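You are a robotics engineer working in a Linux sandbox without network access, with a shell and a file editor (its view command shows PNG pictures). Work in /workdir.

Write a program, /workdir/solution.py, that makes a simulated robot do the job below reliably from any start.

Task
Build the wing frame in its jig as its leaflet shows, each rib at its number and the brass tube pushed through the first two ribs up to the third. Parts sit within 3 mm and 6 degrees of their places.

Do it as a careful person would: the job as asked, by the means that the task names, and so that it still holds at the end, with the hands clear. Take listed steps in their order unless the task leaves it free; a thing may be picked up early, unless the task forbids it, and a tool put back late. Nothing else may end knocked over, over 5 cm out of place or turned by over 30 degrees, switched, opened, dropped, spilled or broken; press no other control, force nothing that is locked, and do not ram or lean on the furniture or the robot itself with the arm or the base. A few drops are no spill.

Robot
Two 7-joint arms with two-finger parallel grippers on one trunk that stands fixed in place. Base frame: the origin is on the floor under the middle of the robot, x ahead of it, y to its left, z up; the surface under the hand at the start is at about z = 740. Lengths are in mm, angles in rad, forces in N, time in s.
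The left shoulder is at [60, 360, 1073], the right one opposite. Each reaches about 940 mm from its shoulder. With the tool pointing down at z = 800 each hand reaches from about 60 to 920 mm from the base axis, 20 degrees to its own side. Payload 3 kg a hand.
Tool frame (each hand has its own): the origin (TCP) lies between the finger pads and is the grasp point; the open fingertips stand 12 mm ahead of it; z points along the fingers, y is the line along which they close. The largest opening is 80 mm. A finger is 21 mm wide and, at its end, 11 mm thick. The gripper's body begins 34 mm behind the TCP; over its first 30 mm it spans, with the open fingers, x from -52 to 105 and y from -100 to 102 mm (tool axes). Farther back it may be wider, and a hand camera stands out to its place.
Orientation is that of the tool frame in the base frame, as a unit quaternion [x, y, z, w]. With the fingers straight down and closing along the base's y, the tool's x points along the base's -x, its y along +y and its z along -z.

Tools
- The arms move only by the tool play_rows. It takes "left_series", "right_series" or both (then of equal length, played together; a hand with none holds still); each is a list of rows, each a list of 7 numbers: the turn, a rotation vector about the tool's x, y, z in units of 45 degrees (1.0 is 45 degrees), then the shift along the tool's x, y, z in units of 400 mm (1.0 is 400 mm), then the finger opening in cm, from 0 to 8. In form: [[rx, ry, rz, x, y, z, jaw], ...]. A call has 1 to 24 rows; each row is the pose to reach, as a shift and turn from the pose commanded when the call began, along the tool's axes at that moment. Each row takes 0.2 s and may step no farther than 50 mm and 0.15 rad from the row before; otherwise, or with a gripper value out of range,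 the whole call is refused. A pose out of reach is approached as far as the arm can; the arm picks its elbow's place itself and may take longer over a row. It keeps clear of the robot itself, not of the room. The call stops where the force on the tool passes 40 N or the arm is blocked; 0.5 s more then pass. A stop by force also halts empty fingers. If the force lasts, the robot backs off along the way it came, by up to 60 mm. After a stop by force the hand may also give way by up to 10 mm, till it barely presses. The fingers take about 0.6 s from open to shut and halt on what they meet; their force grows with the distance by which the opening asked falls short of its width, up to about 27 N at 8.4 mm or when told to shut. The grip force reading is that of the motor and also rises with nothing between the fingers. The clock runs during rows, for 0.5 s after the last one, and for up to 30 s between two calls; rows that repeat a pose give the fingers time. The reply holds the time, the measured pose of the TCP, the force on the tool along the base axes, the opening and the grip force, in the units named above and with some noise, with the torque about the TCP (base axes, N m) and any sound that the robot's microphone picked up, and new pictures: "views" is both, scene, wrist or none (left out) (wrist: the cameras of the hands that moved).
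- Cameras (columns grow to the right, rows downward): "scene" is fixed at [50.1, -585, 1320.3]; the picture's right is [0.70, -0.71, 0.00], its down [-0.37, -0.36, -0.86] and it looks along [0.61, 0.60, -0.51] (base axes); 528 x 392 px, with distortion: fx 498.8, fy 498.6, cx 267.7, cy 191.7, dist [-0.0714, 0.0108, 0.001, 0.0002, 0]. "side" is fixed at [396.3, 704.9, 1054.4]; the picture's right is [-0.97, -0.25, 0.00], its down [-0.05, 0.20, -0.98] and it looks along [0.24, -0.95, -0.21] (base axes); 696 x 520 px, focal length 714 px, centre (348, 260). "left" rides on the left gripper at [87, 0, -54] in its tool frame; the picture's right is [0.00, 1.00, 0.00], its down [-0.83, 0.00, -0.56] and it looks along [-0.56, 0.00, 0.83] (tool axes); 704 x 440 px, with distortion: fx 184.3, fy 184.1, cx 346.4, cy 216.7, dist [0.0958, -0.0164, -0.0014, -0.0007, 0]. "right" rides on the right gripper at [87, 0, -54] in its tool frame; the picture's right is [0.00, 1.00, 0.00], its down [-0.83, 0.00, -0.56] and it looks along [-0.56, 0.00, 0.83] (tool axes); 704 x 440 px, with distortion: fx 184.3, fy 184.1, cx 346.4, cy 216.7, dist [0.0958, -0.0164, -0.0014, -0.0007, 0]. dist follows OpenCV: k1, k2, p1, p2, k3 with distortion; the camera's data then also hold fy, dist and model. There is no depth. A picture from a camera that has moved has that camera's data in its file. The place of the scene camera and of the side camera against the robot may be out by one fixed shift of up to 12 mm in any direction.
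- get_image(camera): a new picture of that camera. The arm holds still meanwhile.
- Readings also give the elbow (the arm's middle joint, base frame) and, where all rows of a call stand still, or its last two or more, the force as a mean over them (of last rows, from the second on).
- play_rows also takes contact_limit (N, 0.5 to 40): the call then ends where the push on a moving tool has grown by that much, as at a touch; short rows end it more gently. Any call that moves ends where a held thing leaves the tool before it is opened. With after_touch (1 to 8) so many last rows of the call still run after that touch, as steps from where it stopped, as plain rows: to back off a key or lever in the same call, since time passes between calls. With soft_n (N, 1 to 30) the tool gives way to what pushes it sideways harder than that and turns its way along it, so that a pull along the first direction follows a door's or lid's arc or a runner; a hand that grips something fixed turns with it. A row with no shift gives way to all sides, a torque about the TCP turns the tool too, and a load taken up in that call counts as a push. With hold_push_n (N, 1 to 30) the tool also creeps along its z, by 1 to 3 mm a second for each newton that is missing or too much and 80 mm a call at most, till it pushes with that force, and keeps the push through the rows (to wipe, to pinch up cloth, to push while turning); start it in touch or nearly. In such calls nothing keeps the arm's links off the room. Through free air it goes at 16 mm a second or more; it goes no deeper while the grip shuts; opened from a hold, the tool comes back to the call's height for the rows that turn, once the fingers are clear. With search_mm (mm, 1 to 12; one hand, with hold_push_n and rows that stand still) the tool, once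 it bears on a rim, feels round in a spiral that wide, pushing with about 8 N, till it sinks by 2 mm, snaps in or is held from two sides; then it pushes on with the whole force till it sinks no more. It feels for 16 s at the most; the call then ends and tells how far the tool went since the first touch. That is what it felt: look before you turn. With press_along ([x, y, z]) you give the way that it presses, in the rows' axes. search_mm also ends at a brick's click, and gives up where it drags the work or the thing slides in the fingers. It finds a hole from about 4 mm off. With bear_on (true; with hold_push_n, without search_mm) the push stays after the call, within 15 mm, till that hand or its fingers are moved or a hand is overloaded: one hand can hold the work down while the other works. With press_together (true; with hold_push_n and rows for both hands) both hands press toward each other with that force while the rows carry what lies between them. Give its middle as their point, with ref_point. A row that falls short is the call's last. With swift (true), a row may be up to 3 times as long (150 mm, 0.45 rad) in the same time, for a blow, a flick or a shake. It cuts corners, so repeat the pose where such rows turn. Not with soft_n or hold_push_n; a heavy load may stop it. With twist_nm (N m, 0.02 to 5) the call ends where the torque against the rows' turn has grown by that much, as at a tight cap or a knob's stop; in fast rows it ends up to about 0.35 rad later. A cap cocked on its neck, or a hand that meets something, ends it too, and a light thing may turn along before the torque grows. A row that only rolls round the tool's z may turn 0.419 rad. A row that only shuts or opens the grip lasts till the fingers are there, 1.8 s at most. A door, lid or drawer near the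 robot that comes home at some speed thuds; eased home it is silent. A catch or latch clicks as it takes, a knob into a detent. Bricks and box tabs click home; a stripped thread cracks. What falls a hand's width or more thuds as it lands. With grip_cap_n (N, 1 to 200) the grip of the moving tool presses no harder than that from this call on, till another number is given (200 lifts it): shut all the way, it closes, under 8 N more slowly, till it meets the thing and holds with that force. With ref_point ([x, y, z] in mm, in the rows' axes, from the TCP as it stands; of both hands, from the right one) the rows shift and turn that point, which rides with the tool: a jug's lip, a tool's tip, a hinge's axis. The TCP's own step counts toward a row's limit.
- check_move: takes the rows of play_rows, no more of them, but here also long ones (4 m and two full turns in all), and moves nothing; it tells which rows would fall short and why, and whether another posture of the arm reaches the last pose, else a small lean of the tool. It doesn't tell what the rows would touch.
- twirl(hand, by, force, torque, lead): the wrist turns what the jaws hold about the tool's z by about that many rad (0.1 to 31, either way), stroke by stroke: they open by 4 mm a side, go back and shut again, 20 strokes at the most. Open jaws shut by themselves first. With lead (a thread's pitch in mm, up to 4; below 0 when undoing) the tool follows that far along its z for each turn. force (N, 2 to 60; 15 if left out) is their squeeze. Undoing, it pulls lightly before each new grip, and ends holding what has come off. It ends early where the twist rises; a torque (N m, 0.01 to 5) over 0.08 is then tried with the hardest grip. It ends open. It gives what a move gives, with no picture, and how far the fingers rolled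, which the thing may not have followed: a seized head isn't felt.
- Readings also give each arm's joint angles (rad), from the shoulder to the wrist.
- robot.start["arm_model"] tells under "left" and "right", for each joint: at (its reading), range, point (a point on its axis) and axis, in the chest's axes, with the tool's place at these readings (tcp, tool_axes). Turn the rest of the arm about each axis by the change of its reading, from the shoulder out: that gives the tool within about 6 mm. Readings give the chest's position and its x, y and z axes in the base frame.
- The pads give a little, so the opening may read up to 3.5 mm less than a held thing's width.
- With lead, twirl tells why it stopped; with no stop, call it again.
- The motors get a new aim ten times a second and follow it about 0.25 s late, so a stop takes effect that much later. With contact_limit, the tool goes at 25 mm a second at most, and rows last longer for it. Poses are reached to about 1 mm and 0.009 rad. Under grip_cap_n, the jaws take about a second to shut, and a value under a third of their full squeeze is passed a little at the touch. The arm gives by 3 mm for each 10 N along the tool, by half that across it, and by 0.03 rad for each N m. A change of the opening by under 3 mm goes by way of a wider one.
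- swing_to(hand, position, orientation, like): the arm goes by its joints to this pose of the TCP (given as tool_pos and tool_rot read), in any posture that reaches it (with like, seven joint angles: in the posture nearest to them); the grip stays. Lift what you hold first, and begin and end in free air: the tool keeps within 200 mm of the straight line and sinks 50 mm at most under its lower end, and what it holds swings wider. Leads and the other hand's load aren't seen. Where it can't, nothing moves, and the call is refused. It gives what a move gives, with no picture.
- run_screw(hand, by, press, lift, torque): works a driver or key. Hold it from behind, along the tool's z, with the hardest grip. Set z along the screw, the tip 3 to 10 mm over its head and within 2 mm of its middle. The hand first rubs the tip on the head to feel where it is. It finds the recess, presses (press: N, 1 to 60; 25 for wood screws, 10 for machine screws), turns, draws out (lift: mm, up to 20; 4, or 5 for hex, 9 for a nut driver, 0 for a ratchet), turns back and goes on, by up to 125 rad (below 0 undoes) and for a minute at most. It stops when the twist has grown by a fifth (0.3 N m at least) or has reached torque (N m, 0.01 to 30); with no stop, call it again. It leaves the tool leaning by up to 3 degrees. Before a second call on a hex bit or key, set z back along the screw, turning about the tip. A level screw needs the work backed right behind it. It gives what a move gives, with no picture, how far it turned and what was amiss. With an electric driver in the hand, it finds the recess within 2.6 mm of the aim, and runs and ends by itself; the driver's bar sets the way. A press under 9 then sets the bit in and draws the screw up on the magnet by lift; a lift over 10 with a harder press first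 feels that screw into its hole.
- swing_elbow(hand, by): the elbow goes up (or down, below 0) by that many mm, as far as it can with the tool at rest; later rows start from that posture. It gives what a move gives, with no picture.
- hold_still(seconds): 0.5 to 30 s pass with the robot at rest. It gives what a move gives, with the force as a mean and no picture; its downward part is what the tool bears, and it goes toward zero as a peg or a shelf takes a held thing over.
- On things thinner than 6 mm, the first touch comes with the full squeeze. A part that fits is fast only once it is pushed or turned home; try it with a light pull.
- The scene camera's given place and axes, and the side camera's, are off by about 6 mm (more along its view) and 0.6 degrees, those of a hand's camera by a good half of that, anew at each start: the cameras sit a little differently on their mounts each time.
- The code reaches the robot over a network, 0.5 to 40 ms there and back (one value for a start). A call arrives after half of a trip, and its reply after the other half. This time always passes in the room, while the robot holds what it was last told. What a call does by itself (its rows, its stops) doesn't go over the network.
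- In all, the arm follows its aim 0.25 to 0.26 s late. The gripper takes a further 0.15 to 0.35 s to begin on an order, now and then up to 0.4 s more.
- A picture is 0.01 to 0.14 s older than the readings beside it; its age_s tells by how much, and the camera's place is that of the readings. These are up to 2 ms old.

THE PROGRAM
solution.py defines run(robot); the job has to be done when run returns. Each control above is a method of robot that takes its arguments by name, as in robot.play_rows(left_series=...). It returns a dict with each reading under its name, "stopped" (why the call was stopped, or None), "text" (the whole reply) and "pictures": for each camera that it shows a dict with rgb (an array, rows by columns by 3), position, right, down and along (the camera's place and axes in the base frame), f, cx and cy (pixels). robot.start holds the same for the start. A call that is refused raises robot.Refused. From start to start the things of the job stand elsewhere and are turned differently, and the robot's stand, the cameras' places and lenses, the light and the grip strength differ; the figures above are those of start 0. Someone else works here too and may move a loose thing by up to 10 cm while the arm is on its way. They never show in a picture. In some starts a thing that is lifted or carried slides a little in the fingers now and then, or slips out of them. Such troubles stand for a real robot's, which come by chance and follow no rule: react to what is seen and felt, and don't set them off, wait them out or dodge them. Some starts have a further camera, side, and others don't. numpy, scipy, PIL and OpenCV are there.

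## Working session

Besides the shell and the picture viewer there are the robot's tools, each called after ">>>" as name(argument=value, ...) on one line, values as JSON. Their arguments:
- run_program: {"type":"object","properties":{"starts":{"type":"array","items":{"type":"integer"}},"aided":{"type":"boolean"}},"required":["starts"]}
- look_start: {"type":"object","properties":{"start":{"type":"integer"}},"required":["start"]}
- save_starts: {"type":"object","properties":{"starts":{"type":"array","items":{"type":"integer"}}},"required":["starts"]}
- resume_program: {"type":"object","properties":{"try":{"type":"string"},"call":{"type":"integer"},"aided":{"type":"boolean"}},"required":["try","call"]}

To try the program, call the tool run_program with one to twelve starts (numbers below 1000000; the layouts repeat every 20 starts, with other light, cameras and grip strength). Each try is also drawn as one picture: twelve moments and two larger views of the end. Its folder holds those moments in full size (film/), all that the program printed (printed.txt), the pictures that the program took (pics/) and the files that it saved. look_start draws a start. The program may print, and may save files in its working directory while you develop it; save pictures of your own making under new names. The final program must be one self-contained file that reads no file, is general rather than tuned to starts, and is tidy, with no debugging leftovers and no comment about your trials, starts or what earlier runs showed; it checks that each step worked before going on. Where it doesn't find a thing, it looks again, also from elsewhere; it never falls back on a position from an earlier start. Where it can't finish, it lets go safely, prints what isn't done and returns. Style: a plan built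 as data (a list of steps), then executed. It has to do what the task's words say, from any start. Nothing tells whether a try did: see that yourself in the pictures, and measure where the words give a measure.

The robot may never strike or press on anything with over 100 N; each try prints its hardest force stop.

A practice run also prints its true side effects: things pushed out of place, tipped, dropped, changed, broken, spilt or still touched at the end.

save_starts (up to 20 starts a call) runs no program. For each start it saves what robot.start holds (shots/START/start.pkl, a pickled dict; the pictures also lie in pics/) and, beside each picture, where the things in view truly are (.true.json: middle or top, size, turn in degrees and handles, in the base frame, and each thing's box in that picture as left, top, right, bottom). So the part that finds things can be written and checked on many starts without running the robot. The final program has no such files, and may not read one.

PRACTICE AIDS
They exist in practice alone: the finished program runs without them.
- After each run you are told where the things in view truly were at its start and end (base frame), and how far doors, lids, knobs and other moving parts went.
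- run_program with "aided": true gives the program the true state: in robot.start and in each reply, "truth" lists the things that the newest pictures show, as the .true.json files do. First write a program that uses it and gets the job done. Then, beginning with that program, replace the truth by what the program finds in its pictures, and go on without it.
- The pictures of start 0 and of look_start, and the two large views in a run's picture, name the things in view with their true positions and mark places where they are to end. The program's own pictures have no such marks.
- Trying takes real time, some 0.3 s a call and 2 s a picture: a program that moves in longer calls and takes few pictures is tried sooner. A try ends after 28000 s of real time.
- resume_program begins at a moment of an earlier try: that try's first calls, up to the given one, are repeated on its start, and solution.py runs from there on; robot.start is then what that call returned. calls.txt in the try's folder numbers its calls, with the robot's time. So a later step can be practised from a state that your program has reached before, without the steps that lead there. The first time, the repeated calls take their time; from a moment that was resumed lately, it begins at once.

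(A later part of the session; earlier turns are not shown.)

```bash
cd /workdir; cat src/e_bench.py src/f_grip.py
```

```text
# ---------------------------------------------------------------- the bench

# How far a thing may be from where it is thought to be: mm along, then degrees about its axes.
STANDING = (10.0, 10.0, 0.005, 0.002, 0.002, 3.0)
LYING = (3.0, 3.0, 0.4, 0.05, 0.02, 2.0)
ASKEW = (3.0, 3.0, 8.0, 0.3, 8.0, 3.0)
RACK_PLACES = {"trailing edge": 48, "leading edge": 21, "lower spar": -2, "upper spar": -25}
JIG_VIEWS = (((-20, 0, 165), 0, -20), ((-120, 0, 95), 0, 20), ((-70, -50, 120), 40, 0),
             ((-20, -100, 110), 80, 10), ((-20, 100, 110), -80, 10))


class Bench:
    """The two hands, and what is known of the things before them."""

    def __init__(self, robot):
        self.things = kit()
        self.jig, self.holder, self.rack, self.leaflet = (
            self.things[name] for name in ("jig", "rib holder", "stick holder", "leaflet"))
        self.hands = [Hand(robot, "right"), Hand(robot, "left")]
        self.built = []
        self.calibrated = False
        self.shifts = itertools.cycle((0, 35, -25, 70))
        self.rack_places = {name: pose((x, 0, 18), z=90) for name, x in RACK_PLACES.items()}

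    def known(self, *but):
        return [thing for thing in self.things.values() if thing.pose is not None and thing not in but]

    def home(self, part):
        return self.jig.pose @ part.home

    # ---- room to move

    def fits(self, shape, place, margin, *but):
        """Whether the shape, put there, keeps this far from the table and the things."""
        if apply(place, shape.corners)[:, 2].min() < TABLE + min(margin, 0.8):
            return False
        return all(distance(shape, place, thing.bulk, thing.pose, margin) >= margin for thing in self.known(*but))

    def is_free(self, hand, tool, opening, margin=6.0):
        """Whether the hand, with what it holds, can stand at this pose in free air."""
        return (hand.spare_reach(tool) > -3 and self.fits(gripper_shape(round(opening)), tool, margin, hand.load)
                and (not hand.load or self.fits(hand.load.shape, tool @ hand.hold, margin, hand.load)))

    def travel(self, hand, goal, jaw=None):
        """Takes the hand to the goal by a clear way, after the other one has made room."""
        for other in self.hands:
            if other is not hand and goal is not hand.rest and np.abs(other.aim - other.rest).max() > 20:
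                self.travel(other, other.rest)
        opening = hand.gap if jaw is None else max(jaw, hand.gap)
        near = np.linalg.norm((goal - hand.aim)[:3, 3]) < 150
        for height, back in ((0, 0), (835, 0), (890, 0), (950, 0), (950, 70), (1000, 150))[1 - near:]:
            ups = [moved(tool, (0, 0, max(0, height - tool[2, 3]))) for tool in (hand.aim, goal)]
            over = [moved(tool, (-back, 0, 0)) for tool in ups]
            if all(self.is_free(hand, tool, opening, 4.0) for tool in hand.path(*over, 20, ease=False)):
                if height:
                    hand.go(ups[0], over[0])
                return hand.go(over[1], ups[1], goal, jaw=jaw)
        raise Setback(f"no clear way for the {hand.side} hand")

    # ---- looking

    def look_from(self, hand, tools, enough=99):
        """Pictures from those of the poses that the hand can take."""
        views = []
        for tool in tools:
            if len(views) < enough and hand.spare_reach(tool) > 0 and self.is_free(hand, tool, WIDE):
                self.travel(hand, tool, WIDE)
                views.append(hand.look())
        return views

    def place(self, thing, where):
        """Sets a thing's pose; the parts that are built move with the jig."""
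        thing.pose = where
        for part in self.built if thing is self.jig else ():
            part.pose = self.home(part)

    def fit(self, views, thing, spread=LYING, reaches=(6, 3, 2), calibrate=False):
        """Refines a thing's pose; gives the share of its edges that the pictures confirm."""
        note("fit?", thing.name, thing.pose)
        share = fit(views, thing, spread, self.known(thing), reaches, calibrate) if views else 0.0
        self.place(thing, thing.pose)
        note("fit", thing.name, len(views), share, thing.pose)
        return share

    def spot(self, views, thing, places, span, turns, level=0.0, mix=(1, 0, 0), cell=1.5):
        """Searches round each of the places for the thing's footprint, and moves the thing to the best."""
        taken = [apply(other.pose, other.shape.corners) for other in self.known(thing)
                 if other.kind != "fixture" and thing.kind != "fixture"]
        found = []
        for place in places:
            lying = moved(place, -place[:3, 3])
            score, best = search(views, apply(pose(z=-heading(place)) @ lying, thing.bulk.corners), mix,
                                 place[:3, 3] + (0, 0, level), span, heading(place) + np.asarray(turns), cell, taken)
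            found.append((score, moved(best, (0, 0, -level)) @ pose(z=-heading(place)) @ lying))
        score, best = max(found, key=lambda item: item[0])
        self.place(thing, best)
        note("spot", thing.name, score, thing.pose)
        return score

    def face(self, views, thing, spread=LYING, reaches=(8, 4, 2)):
        """Fits the thing as it is and turned end for end, and keeps the better."""
        middle = (thing.bulk.low + thing.bulk.high) * (1, 1, 0)
        results = []
        for start in (thing.pose, thing.pose @ pose(middle, z=180)):
            self.place(thing, start)
            results.append((self.fit(views, thing, spread, reaches), thing.pose))
        share, best = max(results, key=lambda item: item[0])
        self.place(thing, best)
        return share

    def survey(self):
        """Looks over the whole bench, each time from other places, and finds every thing anew."""
        shift = next(self.shifts)
        views = []
        for hand in self.hands:
            views += self.look_from(hand, [camera_pose((680 - shift, y * hand.sign + shift, 1000), -90 * hand.sign, -22)
                                           for y in (285, 165, 45)])
        for thing in self.things.values():
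            if thing.kind == "strip" and thing.pose is not None:
                self.rack_places[thing.name] = inverse(self.rack.pose) @ thing.pose
        for thing in self.things.values():
            thing.pose = None
        if not self.calibrated:
            self.find_fixtures(views, 0.0)
            self.calibrate(views)
        self.find_fixtures(views, 0.4)
        loose = [part for part in self.things.values() if part.kind != "fixture" and part not in self.built]
        self.find_ribs(views, [part for part in loose if part.kind == "rib"])
        for part in loose:
            self.find_part(views, part)
        for fixture in (self.rack, self.holder):
            self.fit(views, fixture, STANDING)

    def find_fixtures(self, views, least_share):
        score = self.spot(views, self.jig, [pose((650, -50, TABLE + BOARD))], (200, 300), range(-90, 90, 2), 0, (0, 0.5, 1), 3)
        if self.face(views, self.jig, STANDING, (10, 6, 3)) < least_share or score < 0.25:
            raise Setback("the jig was not found")
        behind = pose(apply(self.jig.pose, (180, 0, -BOARD)))
        self.spot(views, self.rack, [behind], 120, range(-30, 31, 2), 4, (0.5, 1, 0), 2)
        self.fit(views, self.rack, STANDING)
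        self.spot(views, self.holder, [pose((620, 150, TABLE))], (170, 230), range(-90, 90, 2), 5, (0.5, 1, 0), 2)
        self.fit(views, self.holder, STANDING)
        foot = box((0, 12), (-210, 210), (0, 1))
        self.leaflet.pose = search(views, foot, (0.3, 0, 1), apply(self.rack.pose, (80, 90, 0)), (100, 130), range(-15, 16), 2)[1]
        self.fit(views, self.leaflet, STANDING, (12, 8, 4, 2))

    def calibrate(self, overview):
        """Finds how each hand's camera sits on its mount, from pictures of the jig."""
        for hand in self.hands[::-1]:
            middle = self.jig.pose @ pose((0, 20 + 80 * hand.sign, 0))
            overview = overview + self.look_from(hand, [middle @ camera_pose(*view) for view in JIG_VIEWS])
        for hand, spread in zip(self.hands, (STANDING, (0.003,) * 6)):
            views = [view for view in overview if view.hand is hand]
            if self.fit(views, self.jig, spread, (10, 6, 3, 2), calibrate=True) < 0.8:
                raise Setback("the pictures of the jig do not agree")
            note("mount", hand.side, hand.mount_error)
        self.calibrated = True

    def find_ribs(self, views, ribs):
        """Tells by their lengths which rib stands in which slot of the holder."""
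        if not ribs:
            return
        views = views + self.look_from(self.hands[1], [
            self.holder.pose @ camera_pose((x, 10, 170), 0, -15) for x in (-70, 0, 60)])
        self.fit(views, self.holder, STANDING)
        choices = []
        for turn in (0, 180):
            slots = [self.holder.pose @ pose(z=turn) @ pose((x, -15.5, 12), z=90) for x in SLOTS]
            scores = np.array([[search(views, rib.shape.corners, (1, 0, 0), slot[:3, 3] + (0, 0, 4), 3, [heading(slot)])[0]
                                for slot in slots] for rib in ribs])
            pairs = linear_sum_assignment(scores, maximize=True)
            note("ribs", turn, pairs[1], scores[pairs])
            choices.append((scores[pairs].sum(), [slots[k] for k in pairs[1]]))
        for rib, slot in zip(ribs, max(choices, key=lambda choice: choice[0])[1]):
            rib.pose = slot

    def find_part(self, views, part):
        """Looks for a part where it is kept; its pose stays unknown if it is not there."""
        if part.kind == "strip":
            score = self.spot(views, part, [self.rack.pose @ self.rack_places[part.name]], (8, 15), np.arange(-3, 3.1, 0.5), 3)
            share = self.fit(views, part)
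        elif part.kind == "rib":
            score = self.spot(views, part, [part.pose], 3, [0], 4)
            share = self.fit(views, part)
        elif part.kind == "block":
            places = [pose((700, 50, z)) for z in (TABLE, TABLE + BOARD)]
            score = self.spot(views, part, places, (220, 330), range(0, 360, 4), 4)
            share = self.face(views, part)
        else:
            places = [self.rack.pose @ pose((-48, 0, z), z=90) for z in (4, 13, 22)]
            score = self.spot(views, part, places, (70, 120), range(-90, 90, 3))
            share = self.fit(views, part, ASKEW)
        note("found", part.name, score, share, part.pose)
        if score < 0.35 or share < 0.45:
            part.pose = None


# ---------------------------------------------------------------- choosing grips

@dataclass(frozen=True)
class Handling:
    """How a kind of part is gripped. spots: (along, height) in its frame, the best first."""
    spots: tuple
    rolls: tuple
    lean_cost: float
    force: float


HANDLING = {
    "block": Handling(((-3, 15), (-3, 18), (-17, 18), (12, 18), (-24, 18)), (0, 5, -5), 0.3, 12),
    "strip": Handling(((-54.8, 9.5), (-10.8, 9.5), (77.2, 9.5)), (0, 3, -3, 6, -6, 9, -9, 12, -12), 0.3, 20),
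    "rib": Handling(((19.5, 19.5),), (0,), 0.3, 20),
    "tube": Handling(((18, 2), (16.5, 2), (24, 2), (18, 9), (24, 9), (30, 9), (8, 9), (0, 9)), (0, 5, -5), 1.0, 20),
}
LEANS = (0, 8, -8, 16, -16, 24, -24)
# The room that is wished for between each finger and the part on the way down, the least first.
PLAYS = (1.2, 1.6, 2.5, 4.0, 6.0)
RELEASE = 4.0


@dataclass
class Grip:
    """hold: the part's pose in the tool's frame; rest: where it has to be set down for a better grip, if so."""
    hand: Hand
    hold: np.ndarray
    rest: np.ndarray
    cost: float
    tool: np.ndarray = None
    opening: float = 0.0


@dataclass
class Push:
    """Fingers that go to start and move a part by the shift: from behind it, or by bearing on its top."""
    hand: Hand
    start: np.ndarray
    shift: np.ndarray
    opening: float
    on_top: bool


@dataclass
class Route:
    """How a part is taken: by the grip from the source pose, after the push to there if need be."""
    source: np.ndarray
    grip: Grip
    push: Push


def width_of(part):
    return part.shape.high[1] - part.shape.low[1]


def serves(bench, part, hand, tool, stations):
    """Whether the hand, standing like the tool in the part's frame, can bring the part to all the stations."""
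    releasing = gripper_shape(round(width_of(part) + RELEASE))
    return (all(hand.spare_reach(station @ tool) > 3 for station in stations)
            and all(bench.fits(releasing, station @ tool, 0.8, part) for station in stations))


def grips_for(bench, part, goals):
    """The ways to hold the part that serve one of the goals: (cost, stations, rest), the best first."""
    handling, grips = HANDLING[part.kind], []
    for hand, (rank, (along, height)), flip, lean in itertools.product(
            bench.hands, enumerate(handling.spots), (0, 180), LEANS):
        tool = tool_pose((along, 0, height), flip, lean)
        for cost, stations, rest in goals:
            if serves(bench, part, hand, tool, stations):
                grips.append(Grip(hand, inverse(tool), rest, cost + 2.5 * rank + flip / 45 + handling.lean_cost * abs(lean)))
                break
    return grips


def best_grip(bench, part, source, grips):
    """The best of the grips for which there is room when the part lies at the source, or None."""
    half, options = part.shape.high[2] / 2, []
    for grip, roll in itertools.product(grips, HANDLING[part.kind].rolls):
        tool = source @ pose((0, 0, half), x=roll) @ moved(inverse(grip.hold), (0, 0, -half))
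        spare = grip.hand.spare_reach(tool)
        if spare > 3:
            options.append(replace(grip, tool=tool, cost=grip.cost + 0.8 * abs(roll) + 0.3 * max(0, 25 - spare),
                                   opening=width_of(part) + 2 * half * np.sin(np.radians(abs(roll)))))
    best = None
    for grip in sorted(options, key=lambda option: option.cost):
        if best and best.cost < grip.cost + 20 / PLAYS[-1]:
            break
        plays = list(itertools.takewhile(lambda play: bench.fits(
            gripper_shape(round(grip.opening + 2 * play)), grip.tool, min(0.7 * play, 3.0), part), PLAYS))
        if plays and (not best or grip.cost + 20 / plays[-1] < best.cost):
            best = replace(grip, opening=grip.opening + 2 * plays[-1], cost=grip.cost + 20 / plays[-1])
    return best


def has_room(bench, part, push):
    stops = [moved(push.start, push.shift * share) for share in np.linspace(0, 1, 6)]
    return (min(push.hand.spare_reach(stops[0]), push.hand.spare_reach(stops[-1])) > 3
            and all(bench.fits(gripper_shape(round(push.opening)), stop, 1.2, part) for stop in stops))


def on_tip(place, yaw, lean):
    """The tool's pose that has the lowest edge of its fingertips at the place."""
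    return tool_pose(place, yaw, lean) @ pose((-10.9 * np.sign(lean), 0, -12))


def rakes(bench, strip, shift):
    """Ways to pull a strip sideways with the open fingers behind it."""
    side, half = np.sign(shift @ strip.pose[:3, 1]), width_of(strip) / 2
    for lean, facing, hand, along, level in itertools.product(
            (1e-3, 8, 16, 20, 25, 30), (1, -1), bench.hands, (-25, 25, 0), (-1, 3, 5, 7)):
        def tool_at(back):
            return on_tip((along, -side * back, level), -90 * side * facing, lean * facing)
        if level < strip.shape.high[2] - 2 and hand.spare_reach(strip.pose @ tool_at(half + 4)) > 3:
            touch = next(back for back in np.arange(half + 8, -half, -0.5)
                         if distance(gripper_shape(round(WIDE)), tool_at(back - 0.5), strip.shape, np.eye(4), 1) <= 0)
            if touch > 0.7 * half:
                yield Push(hand, strip.pose @ tool_at(touch + 2), shift + 2 * unit(shift), WIDE, False)


def drags(bench, part, shift):
    """Ways to slide a part with the fingertips on its top."""
    above = apply(part.pose, (-8, -2, 0) if part.kind == "block" else (0, 0, 0)) + 100 * UP
    top = above - UP * part.shape.hit(apply(inverse(part.pose), above), -UP[None] @ part.pose[:3, :3])[0]
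    for lean, hand in itertools.product((0, 10, -10, 20, -20, 28, -28, 35, -35), bench.hands):
        outward = np.degrees(np.arctan2(*(top - hand.shoulder)[1::-1]))
        across, along = (heading(part.pose) + np.array(turns) for turns in ((90, -90), (0, 180)))
        if part.kind == "block":
            yield from (Push(hand, on_tip(top, yaw, lean), shift, 0, True) for yaw in (outward, outward + 180, *across, *along))
        elif part.kind == "strip" and lean:
            yield from (Push(hand, on_tip(top, yaw, lean), shift, WIDE, True) for yaw in across)
        elif part.kind == "tube" and not lean:
            yield from (Push(hand, on_tip(top, yaw, 0) @ pose((aside, 0, 0)), shift, 0, True)
                        for aside in (0, 2, -2, 4, -4) for yaw in across)


def choose_push(bench, part, shift):
    """A way to move the part by the shift, or None. Narrow strips would roll over if dragged."""
    ways = itertools.chain(rakes(bench, part, shift) if part.kind == "strip" else (),
                           drags(bench, part, shift) if part.kind != "strip" or width_of(part) > 10 else ())
    return next((push for push in ways if has_room(bench, part, push)), None)


def free_shifts(bench, part, way, step, far):
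    """The shifts along the way by which the part can slide without meeting anything."""
    return list(itertools.takewhile(lambda shift: bench.fits(part.shape, moved(part.pose, shift + 1.8 * UP), 1, part),
                                    (way * length for length in np.arange(step, far, step))))


def forward(strip):
    """The level direction across the strip that points toward the robot."""
    return unit(strip.pose[:3, 1] * (1, 1, 0)) * -np.sign(strip.pose[0, 1])


def shifts_for(bench, part):
    """The shifts by which the part could be pushed to a better place, the shortest first."""
    shifts = []
    if part.kind == "strip":
        shifts = free_shifts(bench, part, forward(part), 4, 60)[1:]
    elif part.kind == "block":
        for angle in range(90, 271, 30):
            shifts += free_shifts(bench, part, pose(z=angle)[:3, 0], 12, 100)
    elif part.kind == "tube" and part.pose[2, 3] < TABLE + 6:
        for angle in (0, 180, 3, -3, 177, -177):
            shifts += free_shifts(bench, part, pose(z=heading(part.pose) + angle)[:3, 0], 10, 150)
    return sorted(shifts, key=np.linalg.norm)


def rests_for(bench, part):
    """Where the part can be set down for a new grip."""
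    rests = []
    if part.kind == "block":
        rests = [bench.jig.pose @ pose((x, y, 0), z=turn) for turn, x, ys in (
            (-90, -13, (3, -11, 18, -18)), (90, -15, (-19, 9, -6, 30, 23))) for y in ys]
    elif part.kind == "tube":
        rests = [bench.rack.pose @ pose((-48, y, 22), z=turn) for turn in (90, -90) for y in (0, -8, 8)]
    return [rest for rest in rests if bench.fits(part.shape, moved(rest, 1.8 * UP), 1, part)]


def lies_of(part, where):
    """The poses in which the part looks the same as in this one."""
    return [where, where @ pose(z=180)] if part.kind == "tube" else [where]


def choose_route(bench, part, stations):
    """The least awkward way to take the part to the stations."""
    direct = grips_for(bench, part, [(0, stations, None)])
    goals = []
    for rest in rests_for(bench, part):
        onward = [best_grip(bench, part, lie, direct) for lie in lies_of(part, rest)]
        if any(onward):
            goals.append((6 + min(grip.cost for grip in onward if grip), [rest], rest))
    grips = direct + grips_for(bench, part, sorted(goals, key=lambda goal: goal[0]))
    routes = []
    for shift in [np.zeros(3)] + shifts_for(bench, part):
        effort = 9 * shift.any() + 0.08 * np.linalg.norm(shift)
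        if routes and min(route[0] for route in routes) < effort + 6:
            break
        for source in lies_of(part, moved(part.pose, shift)):
            grip = best_grip(bench, part, source, grips)
            if grip:
                routes.append((grip.cost + effort, shift, source, grip))
    for cost, shift, source, grip in sorted(routes, key=lambda route: route[0]):
        push = choose_push(bench, part, shift) if shift.any() else None
        if push or not shift.any():
            note("route", part.name, cost, describe(grip, source), push and describe_push(push))
            return Route(source, grip, push)
    raise Setback(f"there is no room to grip the {part.name}")
```

```bash
cd /workdir; cat src/g_steps.py src/h_plan.py dev/hook.py; cat dev/build.sh dev/log.sh
```

```text
# ---------------------------------------------------------------- handling the parts

NUDGED = (2.0, 2.0, 0.5, 0.05, 0.05, 1.0)
IN_HAND = (4.0, 0.3, 4.0, 0.3, 4.0, 0.3)
IN_PLACE = (2.0, 2.0, 4.0, 1.5, 3.0, 2.0)
# Where else to try, in mm to two sides, when a part does not go in at once.
POKES = ((0, 0), (-1, 0), (1, 0), (0, 1), (0, -1), (-2, 0), (2, 0), (0, 2), (0, -2))
# How far the tube stands out beyond its place when it meets ribs 1 and 2.
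AT_FIRST_RIB, AT_SECOND_RIB = 88.0, 44.0
# The fingers that feed the tube have room up to this far from the middle of its place.
LET_GO_AT = 59.5


def close_views(bench, hand, part, tool, count=3):
    """Pictures from above a pose of the tool and from both sides of it, and of a strip's ends."""
    views = bench.look_from(hand, [moved(tool @ pose((-20, aside, 0)), up * UP)
                                   for up, asides in ((70, (60, -60, 0)), (120, (-110, 110, 30, -30)))
                                   for aside in asides], count)
    if part.kind == "strip":
        for end in (-STRIP_HALF, STRIP_HALF):
            shift = apply(part.pose, (end, 0, 0)) - apply(tool, (CAMERA[0], 0, 0))
            views += bench.look_from(hand, [moved(tool, shift * (1, 1, 0) + (-back, 0, up))
                                            for back, up in ((40, 70), (80, 90), (130, 130))], 1)
    return views


def study(bench, part, hand, tool):
    """Takes a close look at the part and its neighbours."""
    views, spread = close_views(bench, hand, part, tool), ASKEW if part.kind == "tube" else LYING
    expected = part.pose
    if bench.fit(views, part, spread) < 0.7:
        bench.spot(views, part, [expected], 12, np.arange(-12, 13, 2) if part.kind in ("block", "tube") else [0], 3)
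        if part.kind == "rib" or bench.fit(views, part, spread) < 0.6:
            raise Setback(f"the {part.name} is not where it was")
    for other in bench.known(part, bench.leaflet, bench.jig, *bench.built):
        if distance(part.shape, part.pose, other.bulk, other.pose, 25) < 25:
            bench.fit(views, other, STANDING if other.kind == "fixture" else LYING)


def shove(bench, part, push):
    hand, start = push.hand, push.start
    bench.travel(hand, moved(start, 35 * UP), push.opening)
    hand.settle_on(moved(start, (7 if push.on_top else 14) * UP))
    touched = hand.feel(moved(start, -3 * push.on_top * UP), 2.0, 1.0)
    blocked = (hand.tool - start)[2, 3] > 3
    note("shove down", touched, (hand.tool - start)[:3, 3], hand.force)
    if not blocked:
        if push.on_top:
            hand.drag(push.shift)
        else:
            if not touched:
                hand.settle_on(start)
            hand.feel(moved(hand.aim, push.shift), 6.0, 2.0)
        note("shoved", (hand.tool - start)[:3, 3], push.shift, hand.force)
        gone = (hand.tool - start)[:3, 3] * (1, 1, 0)
        part.pose = moved(part.pose, gone - 2 * unit(gone))
    hand.go(moved(hand.aim, 4 * UP), hand.aim @ pose((0, 0, -40)))
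    if blocked:
        raise Setback(f"the fingers met something at the {part.name}")


def make_room(bench, strip):
    """Pulls a strip toward the front of the stick holder as far as there is room."""
    shifts = free_shifts(bench, strip, forward(strip), 1, 14) if strip.pose is not None else []
    push = choose_push(bench, strip, shifts[-2]) if len(shifts) > 5 else None
    if push:
        shove(bench, strip, push)


def pick(bench, part, grip):
    hand, tool = grip.hand, grip.tool
    above = tool @ pose((0, 0, inverse(grip.hold)[2, 3] - part.shape.high[2] - 20))
    bench.travel(hand, moved(above, 15 * UP), round(grip.opening))
    seen = replace(part)
    share = fit([hand.look()], seen, LYING, bench.known(part))
    note("last look", part.name, share, inverse(part.pose) @ seen.pose)
    if share < 0.4 or np.linalg.norm((seen.pose - part.pose)[:3, 3]) > 4:
        raise Setback(f"the {part.name} has moved")
    hand.settle_on(above)
    if hand.feel(tool, 2.5, 1.5):
        note("blocked", inverse(tool) @ hand.tool, hand.force)
        hand.go(above)
        raise Setback(f"the fingers met something beside the {part.name}")
    hand.settle_on(tool)
    hand.set_jaw(0, grip_cap_n=HANDLING[part.kind].force)
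    middle = (inverse(grip.hold)[0, 3], 0, part.shape.high[2] / 2)
    offset = apply(inverse(hand.tool) @ part.pose, middle) - apply(grip.hold, middle)
    note("gripped", part.name, hand.gap, offset, hand.force)
    if not max(0.7, width_of(part) - 4) < hand.gap < width_of(part) + 1.5:
        hand.set_jaw(round(grip.opening))
        hand.go(above)
        raise Setback(f"the fingers missed the {part.name}")
    hand.load, hand.hold, hand.origin = part, moved(grip.hold, offset * (1, 0, 1)), hand.tool
    hand.go(moved(hand.aim, 35 * UP), step=10.0)


def let_go(hand):
    part, hand.load = hand.load, None
    hand.set_jaw(width_of(part) + RELEASE)
    hand.go(moved(hand.aim, 35 * UP), step=10.0)


def lower(bench, hand, tool):
    """Brings the held part down till it touches; gives how far above the tool's pose that is."""
    bench.travel(hand, moved(tool, 40 * UP))
    hand.settle_on(moved(tool, 24 * UP))
    hand.feel(moved(tool, -1.5 * UP), 1.5, 1.5)
    note("lowered", inverse(tool) @ hand.tool, hand.force)
    return (hand.tool - tool)[2, 3]


def fetch(bench, part, stations):
    """Gets the part into a hand that can take it to the stations; gives that hand."""
    if part.pose is None:
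        raise Setback(f"the {part.name} was not found")
    for _ in range(6):
        route = choose_route(bench, part, stations)
        study(bench, part, route.grip.hand, moved(route.grip.tool, (part.pose - route.source)[:3, 3]))
        route = choose_route(bench, part, stations)
        if route.push:
            shove(bench, part, route.push)
            continue
        hand, part.pose = route.grip.hand, route.source
        pick(bench, part, route.grip)
        if route.grip.rest is None:
            return hand
        if lower(bench, hand, route.grip.rest @ inverse(hand.hold)) > 4:
            raise Setback(f"the {part.name} could not be set down")
        let_go(hand)
        part.pose = route.grip.rest
    raise Setback(f"the {part.name} could not be brought into reach")


def check_hold(bench, hand):
    """Looks at the jig and at the held part."""
    view, part = hand.look(), hand.load
    if bench.fit([view], bench.jig, NUDGED) < 0.6:
        raise Setback("the jig is not where it was")
    share = bench.fit([view], part, IN_HAND)
    note("HOLD", part.name, share, inverse(hand.tool @ hand.hold) @ part.pose, hand.gap)
    part.pose = hand.tool @ hand.hold


def seat(bench, hand):
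    """Presses the held part into its place, feeling round for it if it catches."""
    part = hand.load
    bench.travel(hand, moved(bench.home(part) @ inverse(hand.hold), 32 * UP))
    check_hold(bench, hand)
    home = bench.home(part)
    entry = next((up for up in range(8, 26) if bench.fits(part.shape, moved(home, up * UP), 3.5, part)), 26)
    for along, across in POKES:
        hand.settle_on(home @ pose((along, across, entry)) @ inverse(hand.hold))
        hand.press(-UP, 4.5, entry + 3)
        note("poke", along, across, entry, inverse(home) @ part.pose, hand.force @ home[:3, :3])
        if (part.pose - home)[2, 3] < 3.2:
            return let_go(hand)
    raise Setback(f"the {part.name} does not go into its place")


def thread(bench, hand):
    """Feeds the held tube through ribs 1 and 2 as far as the fingers have room."""
    tube = hand.load

    def tool_at(out, first=(0, 0), second=(0, 0)):
        """The tool's pose when the tube aims this far beside and above the two holes."""
        aside, up = np.subtract(first, second) / (AT_FIRST_RIB - AT_SECOND_RIB)
        line = twist((AT_FIRST_RIB - TUBE_HALF, first[0], first[1] + 0.2, 0, -up, aside))
        return bench.home(tube) @ line @ pose((out - AT_FIRST_RIB + TUBE_HALF, 0, 0)) @ inverse(hand.hold)

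    def enters(face, end, *aims):
        for _ in range(3):
            if not hand.feel(tool_at(face + 3, *aims), 3.5, 1.5):
                hand.settle_on(tool_at(face + 3, *aims))
                stopped = hand.feel(tool_at(end, *aims), 2.0, 0.6)
                note("fed", face, aims, stopped, inverse(bench.home(tube)) @ tube.pose, hand.force)
                return not stopped
            note("rubs", inverse(bench.home(tube)) @ tube.pose, hand.force)
        return False

    bench.travel(hand, moved(tool_at(AT_FIRST_RIB + 8), 30 * UP))
    check_hold(bench, hand)
    hand.go(tool_at(AT_FIRST_RIB + 8), step=12)
    last = LET_GO_AT - inverse(hand.hold)[0, 3]
    try:
        first = next((poke for poke in POKES if enters(AT_FIRST_RIB, AT_FIRST_RIB - 6, poke, poke)), None)
        if first is None or not any(enters(AT_SECOND_RIB, last, first, np.add(first, poke)) for poke in POKES):
            raise Setback("the tube does not go through the ribs")
    except Setback:
        hand.go(moved(hand.aim, (tool_at(AT_FIRST_RIB + 8) - hand.aim)[:3, 3] * (1, 1, 0)), step=3)
        raise
    let_go(hand)


def push_home(bench, hand, tube):
    """Pushes the tube's end with the shut fingers till its other end is at rib 3."""
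    def tool_at(out):
        return bench.home(tube) @ tool_pose((TUBE_HALF + 10.9 + out, 0, 6.5))

    out = (inverse(bench.home(tube)) @ tube.pose)[0, 3]
    bench.travel(hand, moved(tool_at(out + 9), 30 * UP), 0)
    hand.go(tool_at(out + 9), step=12)
    hand.settle_on(tool_at(out + 7))
    for end, limit in ((3, 3.0), (0.3, 1.5)):
        stopped = hand.feel(tool_at(end), limit, 1.0)
        note("pushed", stopped, inverse(tool_at(0)) @ hand.tool, hand.force)
    out = -(inverse(tool_at(0)) @ hand.tool)[0, 3]
    tube.pose = bench.home(tube) @ pose((out, 0, 0))
    hand.go(tool_at(out + 8), moved(tool_at(out + 8), 35 * UP), step=10)


def is_in_place(bench, views, part):
    """Measures where the part is; it is in place if its ends are near enough to theirs."""
    share = bench.fit(views, part, IN_PLACE)
    off = inverse(bench.home(part)) @ part.pose
    ends = np.array([(part.shape.low[0], 0, 0), (part.shape.high[0], 0, 0)])
    miss = np.abs(apply(off, ends) - ends).max(0)
    note("PLACED", part.name, share, off, miss)
    return share > 0.6 and np.all(miss < (3.5, 2.5, 2.5))


def confirm(bench, hand, part):
    views = close_views(bench, hand, part, moved(hand.aim, -42 * UP), 2)
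    bench.fit(views, bench.jig, NUDGED)
    if not is_in_place(bench, views, part):
        raise Setback(f"the {part.name} is not in its place")
    bench.built.append(part)
    part.pose = bench.home(part)


# ---------------------------------------------------------------- the plan

def look_around(bench):
    if not bench.calibrated:
        bench.survey()


def lay(bench, name, aside=None):
    """Lays a part in its place in the jig, after pulling the strip aside that would be in its way."""
    part = bench.things[name]
    if aside:
        make_room(bench, bench.things[aside])
    hand = fetch(bench, part, [bench.home(part)])
    seat(bench, hand)
    confirm(bench, hand, part)


def join(bench, name):
    tube = bench.things[name]
    hand = fetch(bench, tube, [bench.home(tube) @ pose((out, 0, 0)) for out in (AT_SECOND_RIB - 2, AT_FIRST_RIB + 8)])
    thread(bench, hand)
    push_home(bench, hand, tube)
    confirm(bench, hand, tube)


def inspect(bench):
    """Looks over the finished frame from three sides."""
    views = []
    for y in (130, 20, -90):
        views += bench.look_from(bench.hands[0], [bench.jig.pose @ pose((0, y, 0)) @ camera_pose(*view) for view in JIG_VIEWS[1:4]])
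    bench.fit(views, bench.jig, NUDGED)
    amiss = [part.name for part in bench.built if not is_in_place(bench, views, part)]
    if amiss:
        raise Setback("not in place: " + ", ".join(amiss))


@dataclass(frozen=True)
class Step:
    words: str
    action: object
    arguments: tuple = ()


PLAN = [
    Step("find the jig and the parts", look_around),
    Step("set the tip block on its pins", lay, ("tip block",)),
    Step("lay the lower spar", lay, ("lower spar",)),
    Step("lay the leading edge", lay, ("leading edge",)),
    Step("lay the trailing edge", lay, ("trailing edge", "upper spar")),
    *(Step(f"stand rib {number} at its number", lay, (f"rib {number}",)) for number in range(1, 8)),
    Step("lay the upper spar", lay, ("upper spar",)),
    Step("push the tube through ribs 1 and 2 up to rib 3", join, ("tube",)),
    Step("check the whole frame", inspect),
]
TRIES = 4


def empty_hands(bench):
    """Puts whatever the hands still hold back where it came from."""
    for hand in bench.hands:
        if hand.load:
            hand.set_jaw(0)
            if hand.gap > 1:
                lower(bench, hand, hand.origin)
                let_go(hand)
            hand.load = None


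def carry_out(bench, step):
    """Tries the step, and again after a fresh look at everything; tells whether it worked."""
    for attempt in range(TRIES):
        try:
            if attempt:
                empty_hands(bench)
                bench.survey()
            note("STEP", step.words, attempt)
            step.action(bench, *step.arguments)
            return True
        except Exception as trouble:
            note("SETBACK", trouble, "" if isinstance(trouble, Setback) else traceback.format_exc())
            print(f"{step.words}: {trouble}")
    return False


def stand_clear(bench):
    """Lets go and takes both hands away from the work."""
    for action in (empty_hands, *(functools.partial(Bench.travel, hand=hand, goal=hand.rest) for hand in bench.hands)):
        try:
            action(bench)
        except Exception as trouble:
            print(f"standing clear: {trouble}")


def run(robot):
    bench = Bench(robot)
    undone = list(itertools.dropwhile(lambda step: carry_out(bench, step), PLAN))
    stand_clear(bench)
    print("Not done: " + "; ".join(step.words for step in undone) if undone else "The wing frame is built.")


import pickle, traceback
SEEN = {}; BENCH = []
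ALIAS = {"wing jig": "jig", "brass joiner tube": "tube", **{o + " rib": f"rib {k + 1}" for k, o in enumerate("first second third fourth fifth sixth seventh".split())}}
def watch(truth):
    truth = truth["things"] if isinstance(truth, dict) else truth
    B = BENCH[0]
    for t in truth:
        if "centre" not in t: continue
        name = ALIAS.get(t["name"], t["name"].replace("balsa ", "")); c = np.array(t["centre"], float)
        mid = lambda th: apply(th.pose, (th.shape.low + th.shape.high) / 2)
        if name == "spruce spar":
            if B.things["lower spar"].pose is None or B.things["upper spar"].pose is None: continue
            name = min(("lower spar", "upper spar"), key=lambda n: np.linalg.norm(mid(B.things[n]) - c))
        th = B.things.get(name); old = SEEN.get(name); new = np.r_[c, t.get("yaw", 0), t.get("tilt", 0)]
        held = any(h.load is th for h in B.hands) and th is not None
        if held: note("T-held", name, (c - mid(th)) @ th.pose[:3, :3], new[3:])
        elif old is not None and (np.linalg.norm(old[:3] - c) > 2.5 or abs(old[4] - new[4]) > 2): note("T-moved", name, old, new)
        else:
            if old is not None: continue
        SEEN[name] = new
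class Spy:
    def __init__(self, robot): self.r = robot; self.start = robot.start
    def __getattr__(self, name):
        f = getattr(self.r, name)
        def g(**k):
            CALLS[0] += 1
            rep = f(**k)
            if rep.get("stopped") and "as much as was asked" not in rep["stopped"]: note("stopped", rep["stopped"])
            if "sound" in rep["text"].lower() or "heard" in rep["text"].lower(): note("SOUND", [l for l in rep["text"].split("\n") if "sound" in l.lower() or "heard" in l.lower()])
            if rep.get("truth") and name == "get_image":
                try: watch(rep["truth"])
                except Exception as e: note("watch failed", e)
            return rep
        return g
def save(bench, tag):
    st = dict(poses={n: t.pose for n, t in bench.things.items()}, built=[t.name for t in bench.built], calls=CALLS[0],
              hands=[dict(aim=h.aim, tool=h.tool, gap=h.gap, jaw=h.jaw, mount_error=h.mount_error, hold=h.hold, origin=h.origin, load=h.load and h.load.name) for h in bench.hands])
    pickle.dump(st, open("state_%d.pkl" % CALLS[0], "wb")); note("STATE", tag)
def restore(robot, path):
    st = pickle.load(open(path, "rb")); spy = Spy(robot)
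    spy.start = {f'{s}_{k}': v for s in ('left', 'right') for k, v in dict(tool_pos=[0, 0, 0], tool_rot=[0, 1, 0, 0], finger_gap=80, ft_force=[0, 0, 0]).items()}
    bench = Bench(spy); CALLS[0] = st["calls"]; bench.calibrated = True
    for n, p in st["poses"].items(): bench.things[n].pose = p
    bench.built = [bench.things[n] for n in st["built"]]
    for h, d in zip(bench.hands, st["hands"]):
        h.__dict__.update(d); h.load = d["load"] and bench.things[d["load"]]
    return bench
_seat = seat
def seat(bench, hand):
    save(bench, "seat " + hand.load.name); return _seat(bench, hand)
_carry_out = carry_out
def carry_out(bench, step):
    if step.arguments and bench.things[step.arguments[0]] in bench.built: return True
    if bench.calibrated: save(bench, step.words)
    return _carry_out(bench, step)
RESUME = None; main = None
def run(robot):
    bench = restore(robot, RESUME) if RESUME else Bench(Spy(robot))
    BENCH.append(bench)
    if main:
        try:
            if not RESUME: bench.survey()
            main(bench)
        except Exception: note(traceback.format_exc())
        return
    undone = list(itertools.dropwhile(lambda step: carry_out(bench, step), PLAN))
    stand_clear(bench)
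    note("UNDONE", [s.words for s in undone]); print("UNDONE", len(undone))
cd /workdir; cat src/*.py dev/notes.py dev/hook.py > solution.py; echo "$1" >> solution.py; python -m py_compile solution.py
# usage: log.sh run [pattern to drop]
cut -c1-${W:-170} /workdir/runs/$1*/log.txt | grep -v -E "^ *[0-9]+ #[0-9]+ (${2:-spot|fit|face})"
```

```bash
cd /workdir; cat dev/notes.py; W=165 sh dev/log.sh 025_start21 'spot|fit|face|STATE|found|ribs|press' | sed -n 1,90p
```

```text
import time as _time
_T0 = _time.time()
def _fmt(a):
    if isinstance(a, np.ndarray) and a.shape == (4, 4):
        return "[%.2f %.2f %.2f | %.2f %.2f %.2f]" % (*a[:3, 3], *Rotation.from_matrix(a[:3, :3]).as_euler("ZYX", degrees=True)[::-1])
    if isinstance(a, (np.ndarray, list, tuple)):
        return "(" + " ".join(_fmt(b) for b in a) + ")"
    if isinstance(a, (float, np.floating)):
        return "%.2f" % a
    return str(a)
LOG = open("log.txt", "w")
QUIET = set()
def note(*a):
    if a[0] not in QUIET:
        print("%4.0f #%d" % (_time.time() - _T0, CALLS[0]), *map(_fmt, a), file=LOG, flush=True)
CALLS = [0]
def describe(g, source):
    e = Rotation.from_matrix((inverse(g.hold) @ DOWN)[:3, :3]).as_euler('ZYX', degrees=True); r = np.degrees(np.linalg.norm(untwist(inverse(source) @ g.tool @ g.hold)[3:]))
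    return '%s%s x%.0f z%.1f l%.0f r%.0f o%.0f c%.0f%s' % (g.hand.side[0].upper(), 'f' if abs(e[0]) > 90 else '', *inverse(g.hold)[[0, 2], 3], -e[1], r, g.opening, g.cost, '' if g.rest is None else ' REST')
def describe_push(p):
    e = Rotation.from_matrix((p.start @ DOWN)[:3, :3]).as_euler('ZYX', degrees=True)
    return '%s:%s y%.0f l%.0f by(%.0f %.0f)' % ('drag' if p.on_top else 'rake', p.hand.side[0].upper(), e[0], -e[1], *p.shift[:2])
QUIET.add("fit?")
   3 #0 STEP find the jig and the parts 0
  67 #41 mount right [-0.82 0.32 2.46 | 0.36 -0.09 -0.07]
  70 #41 mount left [0.90 4.87 -3.99 | -0.11 0.30 0.14]
 130 #50 STEP set the tip block on its pins 0
 139 #50 route tip block 16.71 Lf x-3 z18.0 l-8 r5 o44 c17 None
 153 #56 route tip block 16.60 Lf x-3 z18.0 l-8 r5 o44 c17 None
 156 #58 last look tip block 0.95 [-0.40 0.10 -0.12 | -0.00 -0.00 -0.09]
 163 #69 gripped tip block 29.60 (-0.36 0.60 -0.46) (0.03 -0.23 0.01)
 171 #74 T-held tip block (-0.75 0.32 0.14) (-90.00 5.00)
 172 #74 HOLD tip block 0.44 [-0.44 0.75 0.37 | -0.03 -2.97 0.45] 29.60
 180 #83 poke 0 0 16 [0.98 -1.76 0.09 | -0.29 -0.17 -0.08] (0.37 0.59 4.22)
 184 #87 T-moved tip block (627.00 -216.00 806.00 -90.00 5.00) (626.00 -216.00 777.00 -90.00 0.00)
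 187 #89 PLACED tip block 0.96 [-0.13 -0.23 0.48 | -0.68 -0.77 0.28] (0.13 0.48 1.18)
 187 #89 STEP lay the lower spar 0
 189 #89 route lower spar 24.76 R x-55 z9.5 l0 r6 o11 c25 None
 207 #101 route lower spar 24.41 R x-55 z9.5 l0 r9 o11 c24 None
 210 #103 last look lower spar 0.95 [-0.02 0.27 0.04 | 0.00 0.00 0.02]
 217 #113 gripped lower spar 7.00 (-0.76 -0.05 0.79) (0.05 -0.21 0.29)
 224 #117 T-held lower spar (-0.48 -0.46 0.03) (-90.00 4.00)
 224 #117 HOLD lower spar 0.89 [-0.01 -0.33 -1.02 | 0.03 -0.07 -0.00] 7.00
 233 #124 poke 0 0 24 [-0.42 0.71 -0.47 | -0.13 -0.11 0.20] (-0.35 0.91 5.23)
 237 #128 T-moved lower spar (604.00 -53.00 802.00 -90.00 4.00) (605.00 -54.00 770.00 -90.00 0.00)
 247 #135 PLACED lower spar 0.98 [-1.30 0.39 0.98 | -0.34 -0.15 0.03] (1.31 0.47 1.37)
 247 #135 STEP lay the leading edge 0
 252 #135 route leading edge 23.68 R x-55 z9.5 l0 r6 o21 c13 rake:R y-0 l20 by(-18 0)
 265 #144 route leading edge 25.35 R x-55 z9.5 l0 r6 o17 c15 rake:R y-0 l20 by(-18 0)
 273 #153 shove down False (0.17 0.91 0.51) (0.20 -0.40 0.50)
 277 #161 shoved (-17.63 0.41 0.01) (-18.00 0.01 0.00) (0.20 -0.60 0.20)
 279 #162 route leading edge 15.21 R x-55 z9.5 l0 r6 o17 c15 None
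 283 #164 T-moved leading edge (846.00 -70.00 763.00 -90.00 0.00) (831.00 -70.00 763.00 -90.00 0.00)
 290 #170 route leading edge 15.52 R x-55 z9.5 l0 r6 o17 c16 None
 293 #172 last look leading edge 0.95 [0.09 0.11 0.16 | 0.00 0.00 -0.05]
 298 #180 blocked [-0.31 -0.30 -1.70 | 0.49 -0.17 -0.12] (-0.20 -0.10 0.10)
 298 #181 SETBACK the fingers met something beside the leading edge 
 336 #204 STEP lay the leading edge 1
 337 #204 route leading edge 22.74 R x-55 z9.5 l0 r9 o13 c23 None
 354 #215 route leading edge 18.24 R x-55 z9.5 l0 r9 o15 c18 None
 356 #217 last look leading edge 0.96 [-0.49 0.21 0.17 | 0.00 -0.00 -0.04]
 365 #231 gripped leading edge 6.80 (-0.43 -0.49 0.25) (-0.08 0.12 0.05)
 372 #235 T-held leading edge (-0.67 0.17 1.17) (-87.00 2.00)
 372 #235 HOLD leading edge 0.92 [-0.26 -0.09 0.17 | 0.01 -0.01 -0.07] 6.80
 398 #254 poke 0 0 19 [0.78 0.51 -0.91 | 0.00 -0.18 -0.16] (-0.72 -0.13 4.92)
 403 #258 T-moved leading edge (571.00 -54.00 806.00 -87.00 2.00) (570.00 -52.00 775.00 -88.00 1.00)
 403 #258 T-moved tip block (626.00 -216.00 777.00 -90.00 0.00) (621.00 -212.00 797.00 -115.00 41.00)
 411 #265 PLACED leading edge 0.97 [0.86 0.99 3.05 | 1.87 1.15 -0.46] (0.89 2.17 6.01)
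 411 #265 SETBACK the leading edge is not in its place 
 452 #286 STEP lay the leading edge 2
 452 #286 route leading edge 3.33 R x-55 z9.5 l0 r0 o20 c3 None
 474 #300 route leading edge 3.33 R x-55 z9.5 l0 r0 o20 c3 None
 478 #303 last look leading edge 0.95 [0.02 -0.21 0.05 | 0.00 -0.00 -0.05]
 487 #318 gripped leading edge 7.20 (-0.12 -0.23 0.08) (0.08 0.06 0.10)
 492 #321 T-held leading edge (-0.34 0.44 -0.01) (-87.00 1.00)
 492 #321 T-moved tip block (621.00 -212.00 797.00 -115.00 41.00) (623.00 -217.00 788.00 -104.00 18.00)
 493 #321 HOLD leading edge 0.92 [-0.56 -0.22 -0.07 | 0.03 -0.07 0.04] 7.20
 503 #327 poke 0 0 19 [0.46 0.68 0.04 | 0.01 -0.01 -0.15] (0.30 0.86 4.90)
 508 #331 T-moved leading edge (571.00 -54.00 804.00 -87.00 1.00) (571.00 -53.00 773.00 -88.00 1.00)
 508 #331 T-moved tip block (623.00 -217.00 788.00 -104.00 18.00) (612.00 -215.00 803.00 -110.00 45.00)
 517 #338 PLACED leading edge 0.95 [0.70 0.36 0.73 | 0.98 0.14 -0.22] (0.71 0.92 1.08)
 517 #338 STEP lay the trailing edge 0
 526 #345 shove down False (0.20 0.01 -0.29) (-0.30 -0.70 -0.60)
 528 #347 shoved (-12.50 0.51 0.11) (-12.00 0.00 0.00) (-0.70 -0.50 0.10)
 531 #348 route trailing edge 24.65 R x-55 z9.5 l0 r6 o29 c12 drag:R y180 l-35 by(-48 0)
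 535 #350 T-moved upper spar (800.00 -70.00 761.00 -90.00 0.00) (791.00 -70.00 761.00 -90.00 0.00)
 542 #354 route trailing edge 24.61 R x-55 z9.5 l0 r6 o29 c12 drag:R y-180 l-35 by(-48 -0)
 551 #359 shove down True (0.54 0.57 -0.37) (0.50 0.10 1.10)
 559 #362 shoved (-47.66 0.97 -4.17) (-48.00 -0.04 -0.00) (0.60 0.00 2.70)
 561 #363 route trailing edge 14.18 R x-55 z9.5 l0 r6 o25 c14 None
 566 #366 T-moved upper spar (791.00 -70.00 761.00 -90.00 0.00) (773.00 -72.00 761.00 -87.00 0.00)
 566 #366 T-moved trailing edge (873.00 -70.00 761.00 -90.00 0.00) (855.00 -67.00 761.00 -86.00 0.00)
 566 #366 T-moved tube (755.00 -15.00 744.00 91.00 0.00) (741.00 -15.00 744.00 93.00 180.00)
 566 #366 T-moved stick holder (825.00 -70.00 751.00 -90.00 0.00) (807.00 -70.00 751.00 -87.00 0.00)
 574 #372 SETBACK the trailing edge is not where it was 
 614 #395 STEP lay the trailing edge 1
 614 #395 SETBACK the trailing edge was not found 
 660 #420 STEP lay the trailing edge 2
 675 #433 shove down False (0.31 0.31 -0.23) (-0.10 -0.40 -0.60)
 681 #441 shoved (-11.59 -1.79 0.27) (-13.97 -0.84 0.00) (2.10 0.20 -0.20)
 684 #442 SETBACK the trailing edge was not found 
 689 #445 T-moved upper spar (773.00 -72.00 761.00 -87.00 0.00) (770.00 -73.00 761.00 -90.00 0.00)
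 689 #445 T-moved trailing edge (855.00 -67.00 761.00 -86.00 0.00) (849.00 -73.00 761.00 -90.00 0.00)
 689 #445 T-moved tip block (612.00 -215.00 803.00 -110.00 45.00) (614.00 -217.00 802.00 -108.00 42.00)
 691 #447 T-moved stick holder (807.00 -70.00 751.00 -87.00 0.00) (801.00 -74.00 751.00 -90.00 0.00)
 725 #465 STEP lay the trailing edge 3
 738 #478 shove down False (0.09 0.94 0.20) (0.70 0.20 -0.60)
 743 #486 shoved (-10.11 -0.56 1.10) (-14.00 -0.02 0.00) (3.50 -1.10 -0.50)
 746 #487 SETBACK the trailing edge was not found 
 749 #490 UNDONE (lay the trailing edge stand rib 1 at its number stand rib 2 at its number stand rib 3 at its number stand rib 4 at its number stand rib 5 at its nu
```

```bash
cd /workdir; ls runs/025_start21 | head -50; ls runs/025_start21/pics | head -100 | tr '\n' ' '; cat dev/sh.py
```

```text
calls.txt
film
film.png
log.txt
pics
printed.txt
solution.py
state_114.pkl
state_135.pkl
state_232.pkl
state_319.pkl
state_338.pkl
state_50.pkl
state_70.pkl
state_89.pkl
000_left.json 000_left.png 000_right.json 000_right.png 000_scene.json 000_scene.png 000_side.json 000_side.png 007_right.json 007_right.png 009_right.json 009_right.png 011_right.json 011_right.png 019_left.json 019_left.png 021_left.json 021_left.png 023_left.json 023_left.png 026_left.json 026_left.png 028_left.json 028_left.png 031_left.json 031_left.png 035_left.json 035_left.png 042_right.json 042_right.png 044_right.json 044_right.png 047_right.json 047_right.png 049_right.json 049_right.png 053_right.json 053_right.png 060_left.json 060_left.png 063_left.json 063_left.png 065_left.json 065_left.png 068_left.json 068_left.png 070_left.json 070_left.png 072_left.json 072_left.png 075_left.json 075_left.png 094_left.json 094_left.png 108_left.json 108_left.png 111_left.json 111_left.png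 118_right.json 118_right.png 120_right.json 120_right.png 123_right.json 123_right.png 125_right.json 125_right.png 127_right.json 127_right.png 143_right.json 143_right.png 155_right.json 155_right.png 157_right.json 157_right.png 159_right.json 159_right.png 163_right.json 163_right.png 166_right.json 166_right.png 168_right.json 168_right.png 170_right.json 170_right.png 173_right.json 173_right.png 195_right.json 195_right.png 197_right.json 197_right.png 199_right.json 199_right.png 201_right.json 201_right.png 203_right.json 203_right.png 216_right.json 216_right.png 218_right.json 218_right.png import sys,glob
from off import *
run=sys.argv[1]; ims=[]; sc=float(os.environ.get('SC',1)); crop=eval(os.environ.get('CROP','None'))
for n in sys.argv[3:]:
    f=glob.glob(f'{run}/pics/{int(n):03d}_*.png')[0]; im=np.array(Image.open(f).convert('RGB'))
    if crop: im=im[crop[1]:crop[3],crop[0]:crop[2]]
    im=cv2.resize((255*(im/255.)**0.8).astype(np.uint8),None,fx=sc,fy=sc,interpolation=cv2.INTER_CUBIC); cv2.putText(im,n,(5,20),0,.7,(255,255,0),2); ims.append(im)
grid(ims,int(sys.argv[2]))
```

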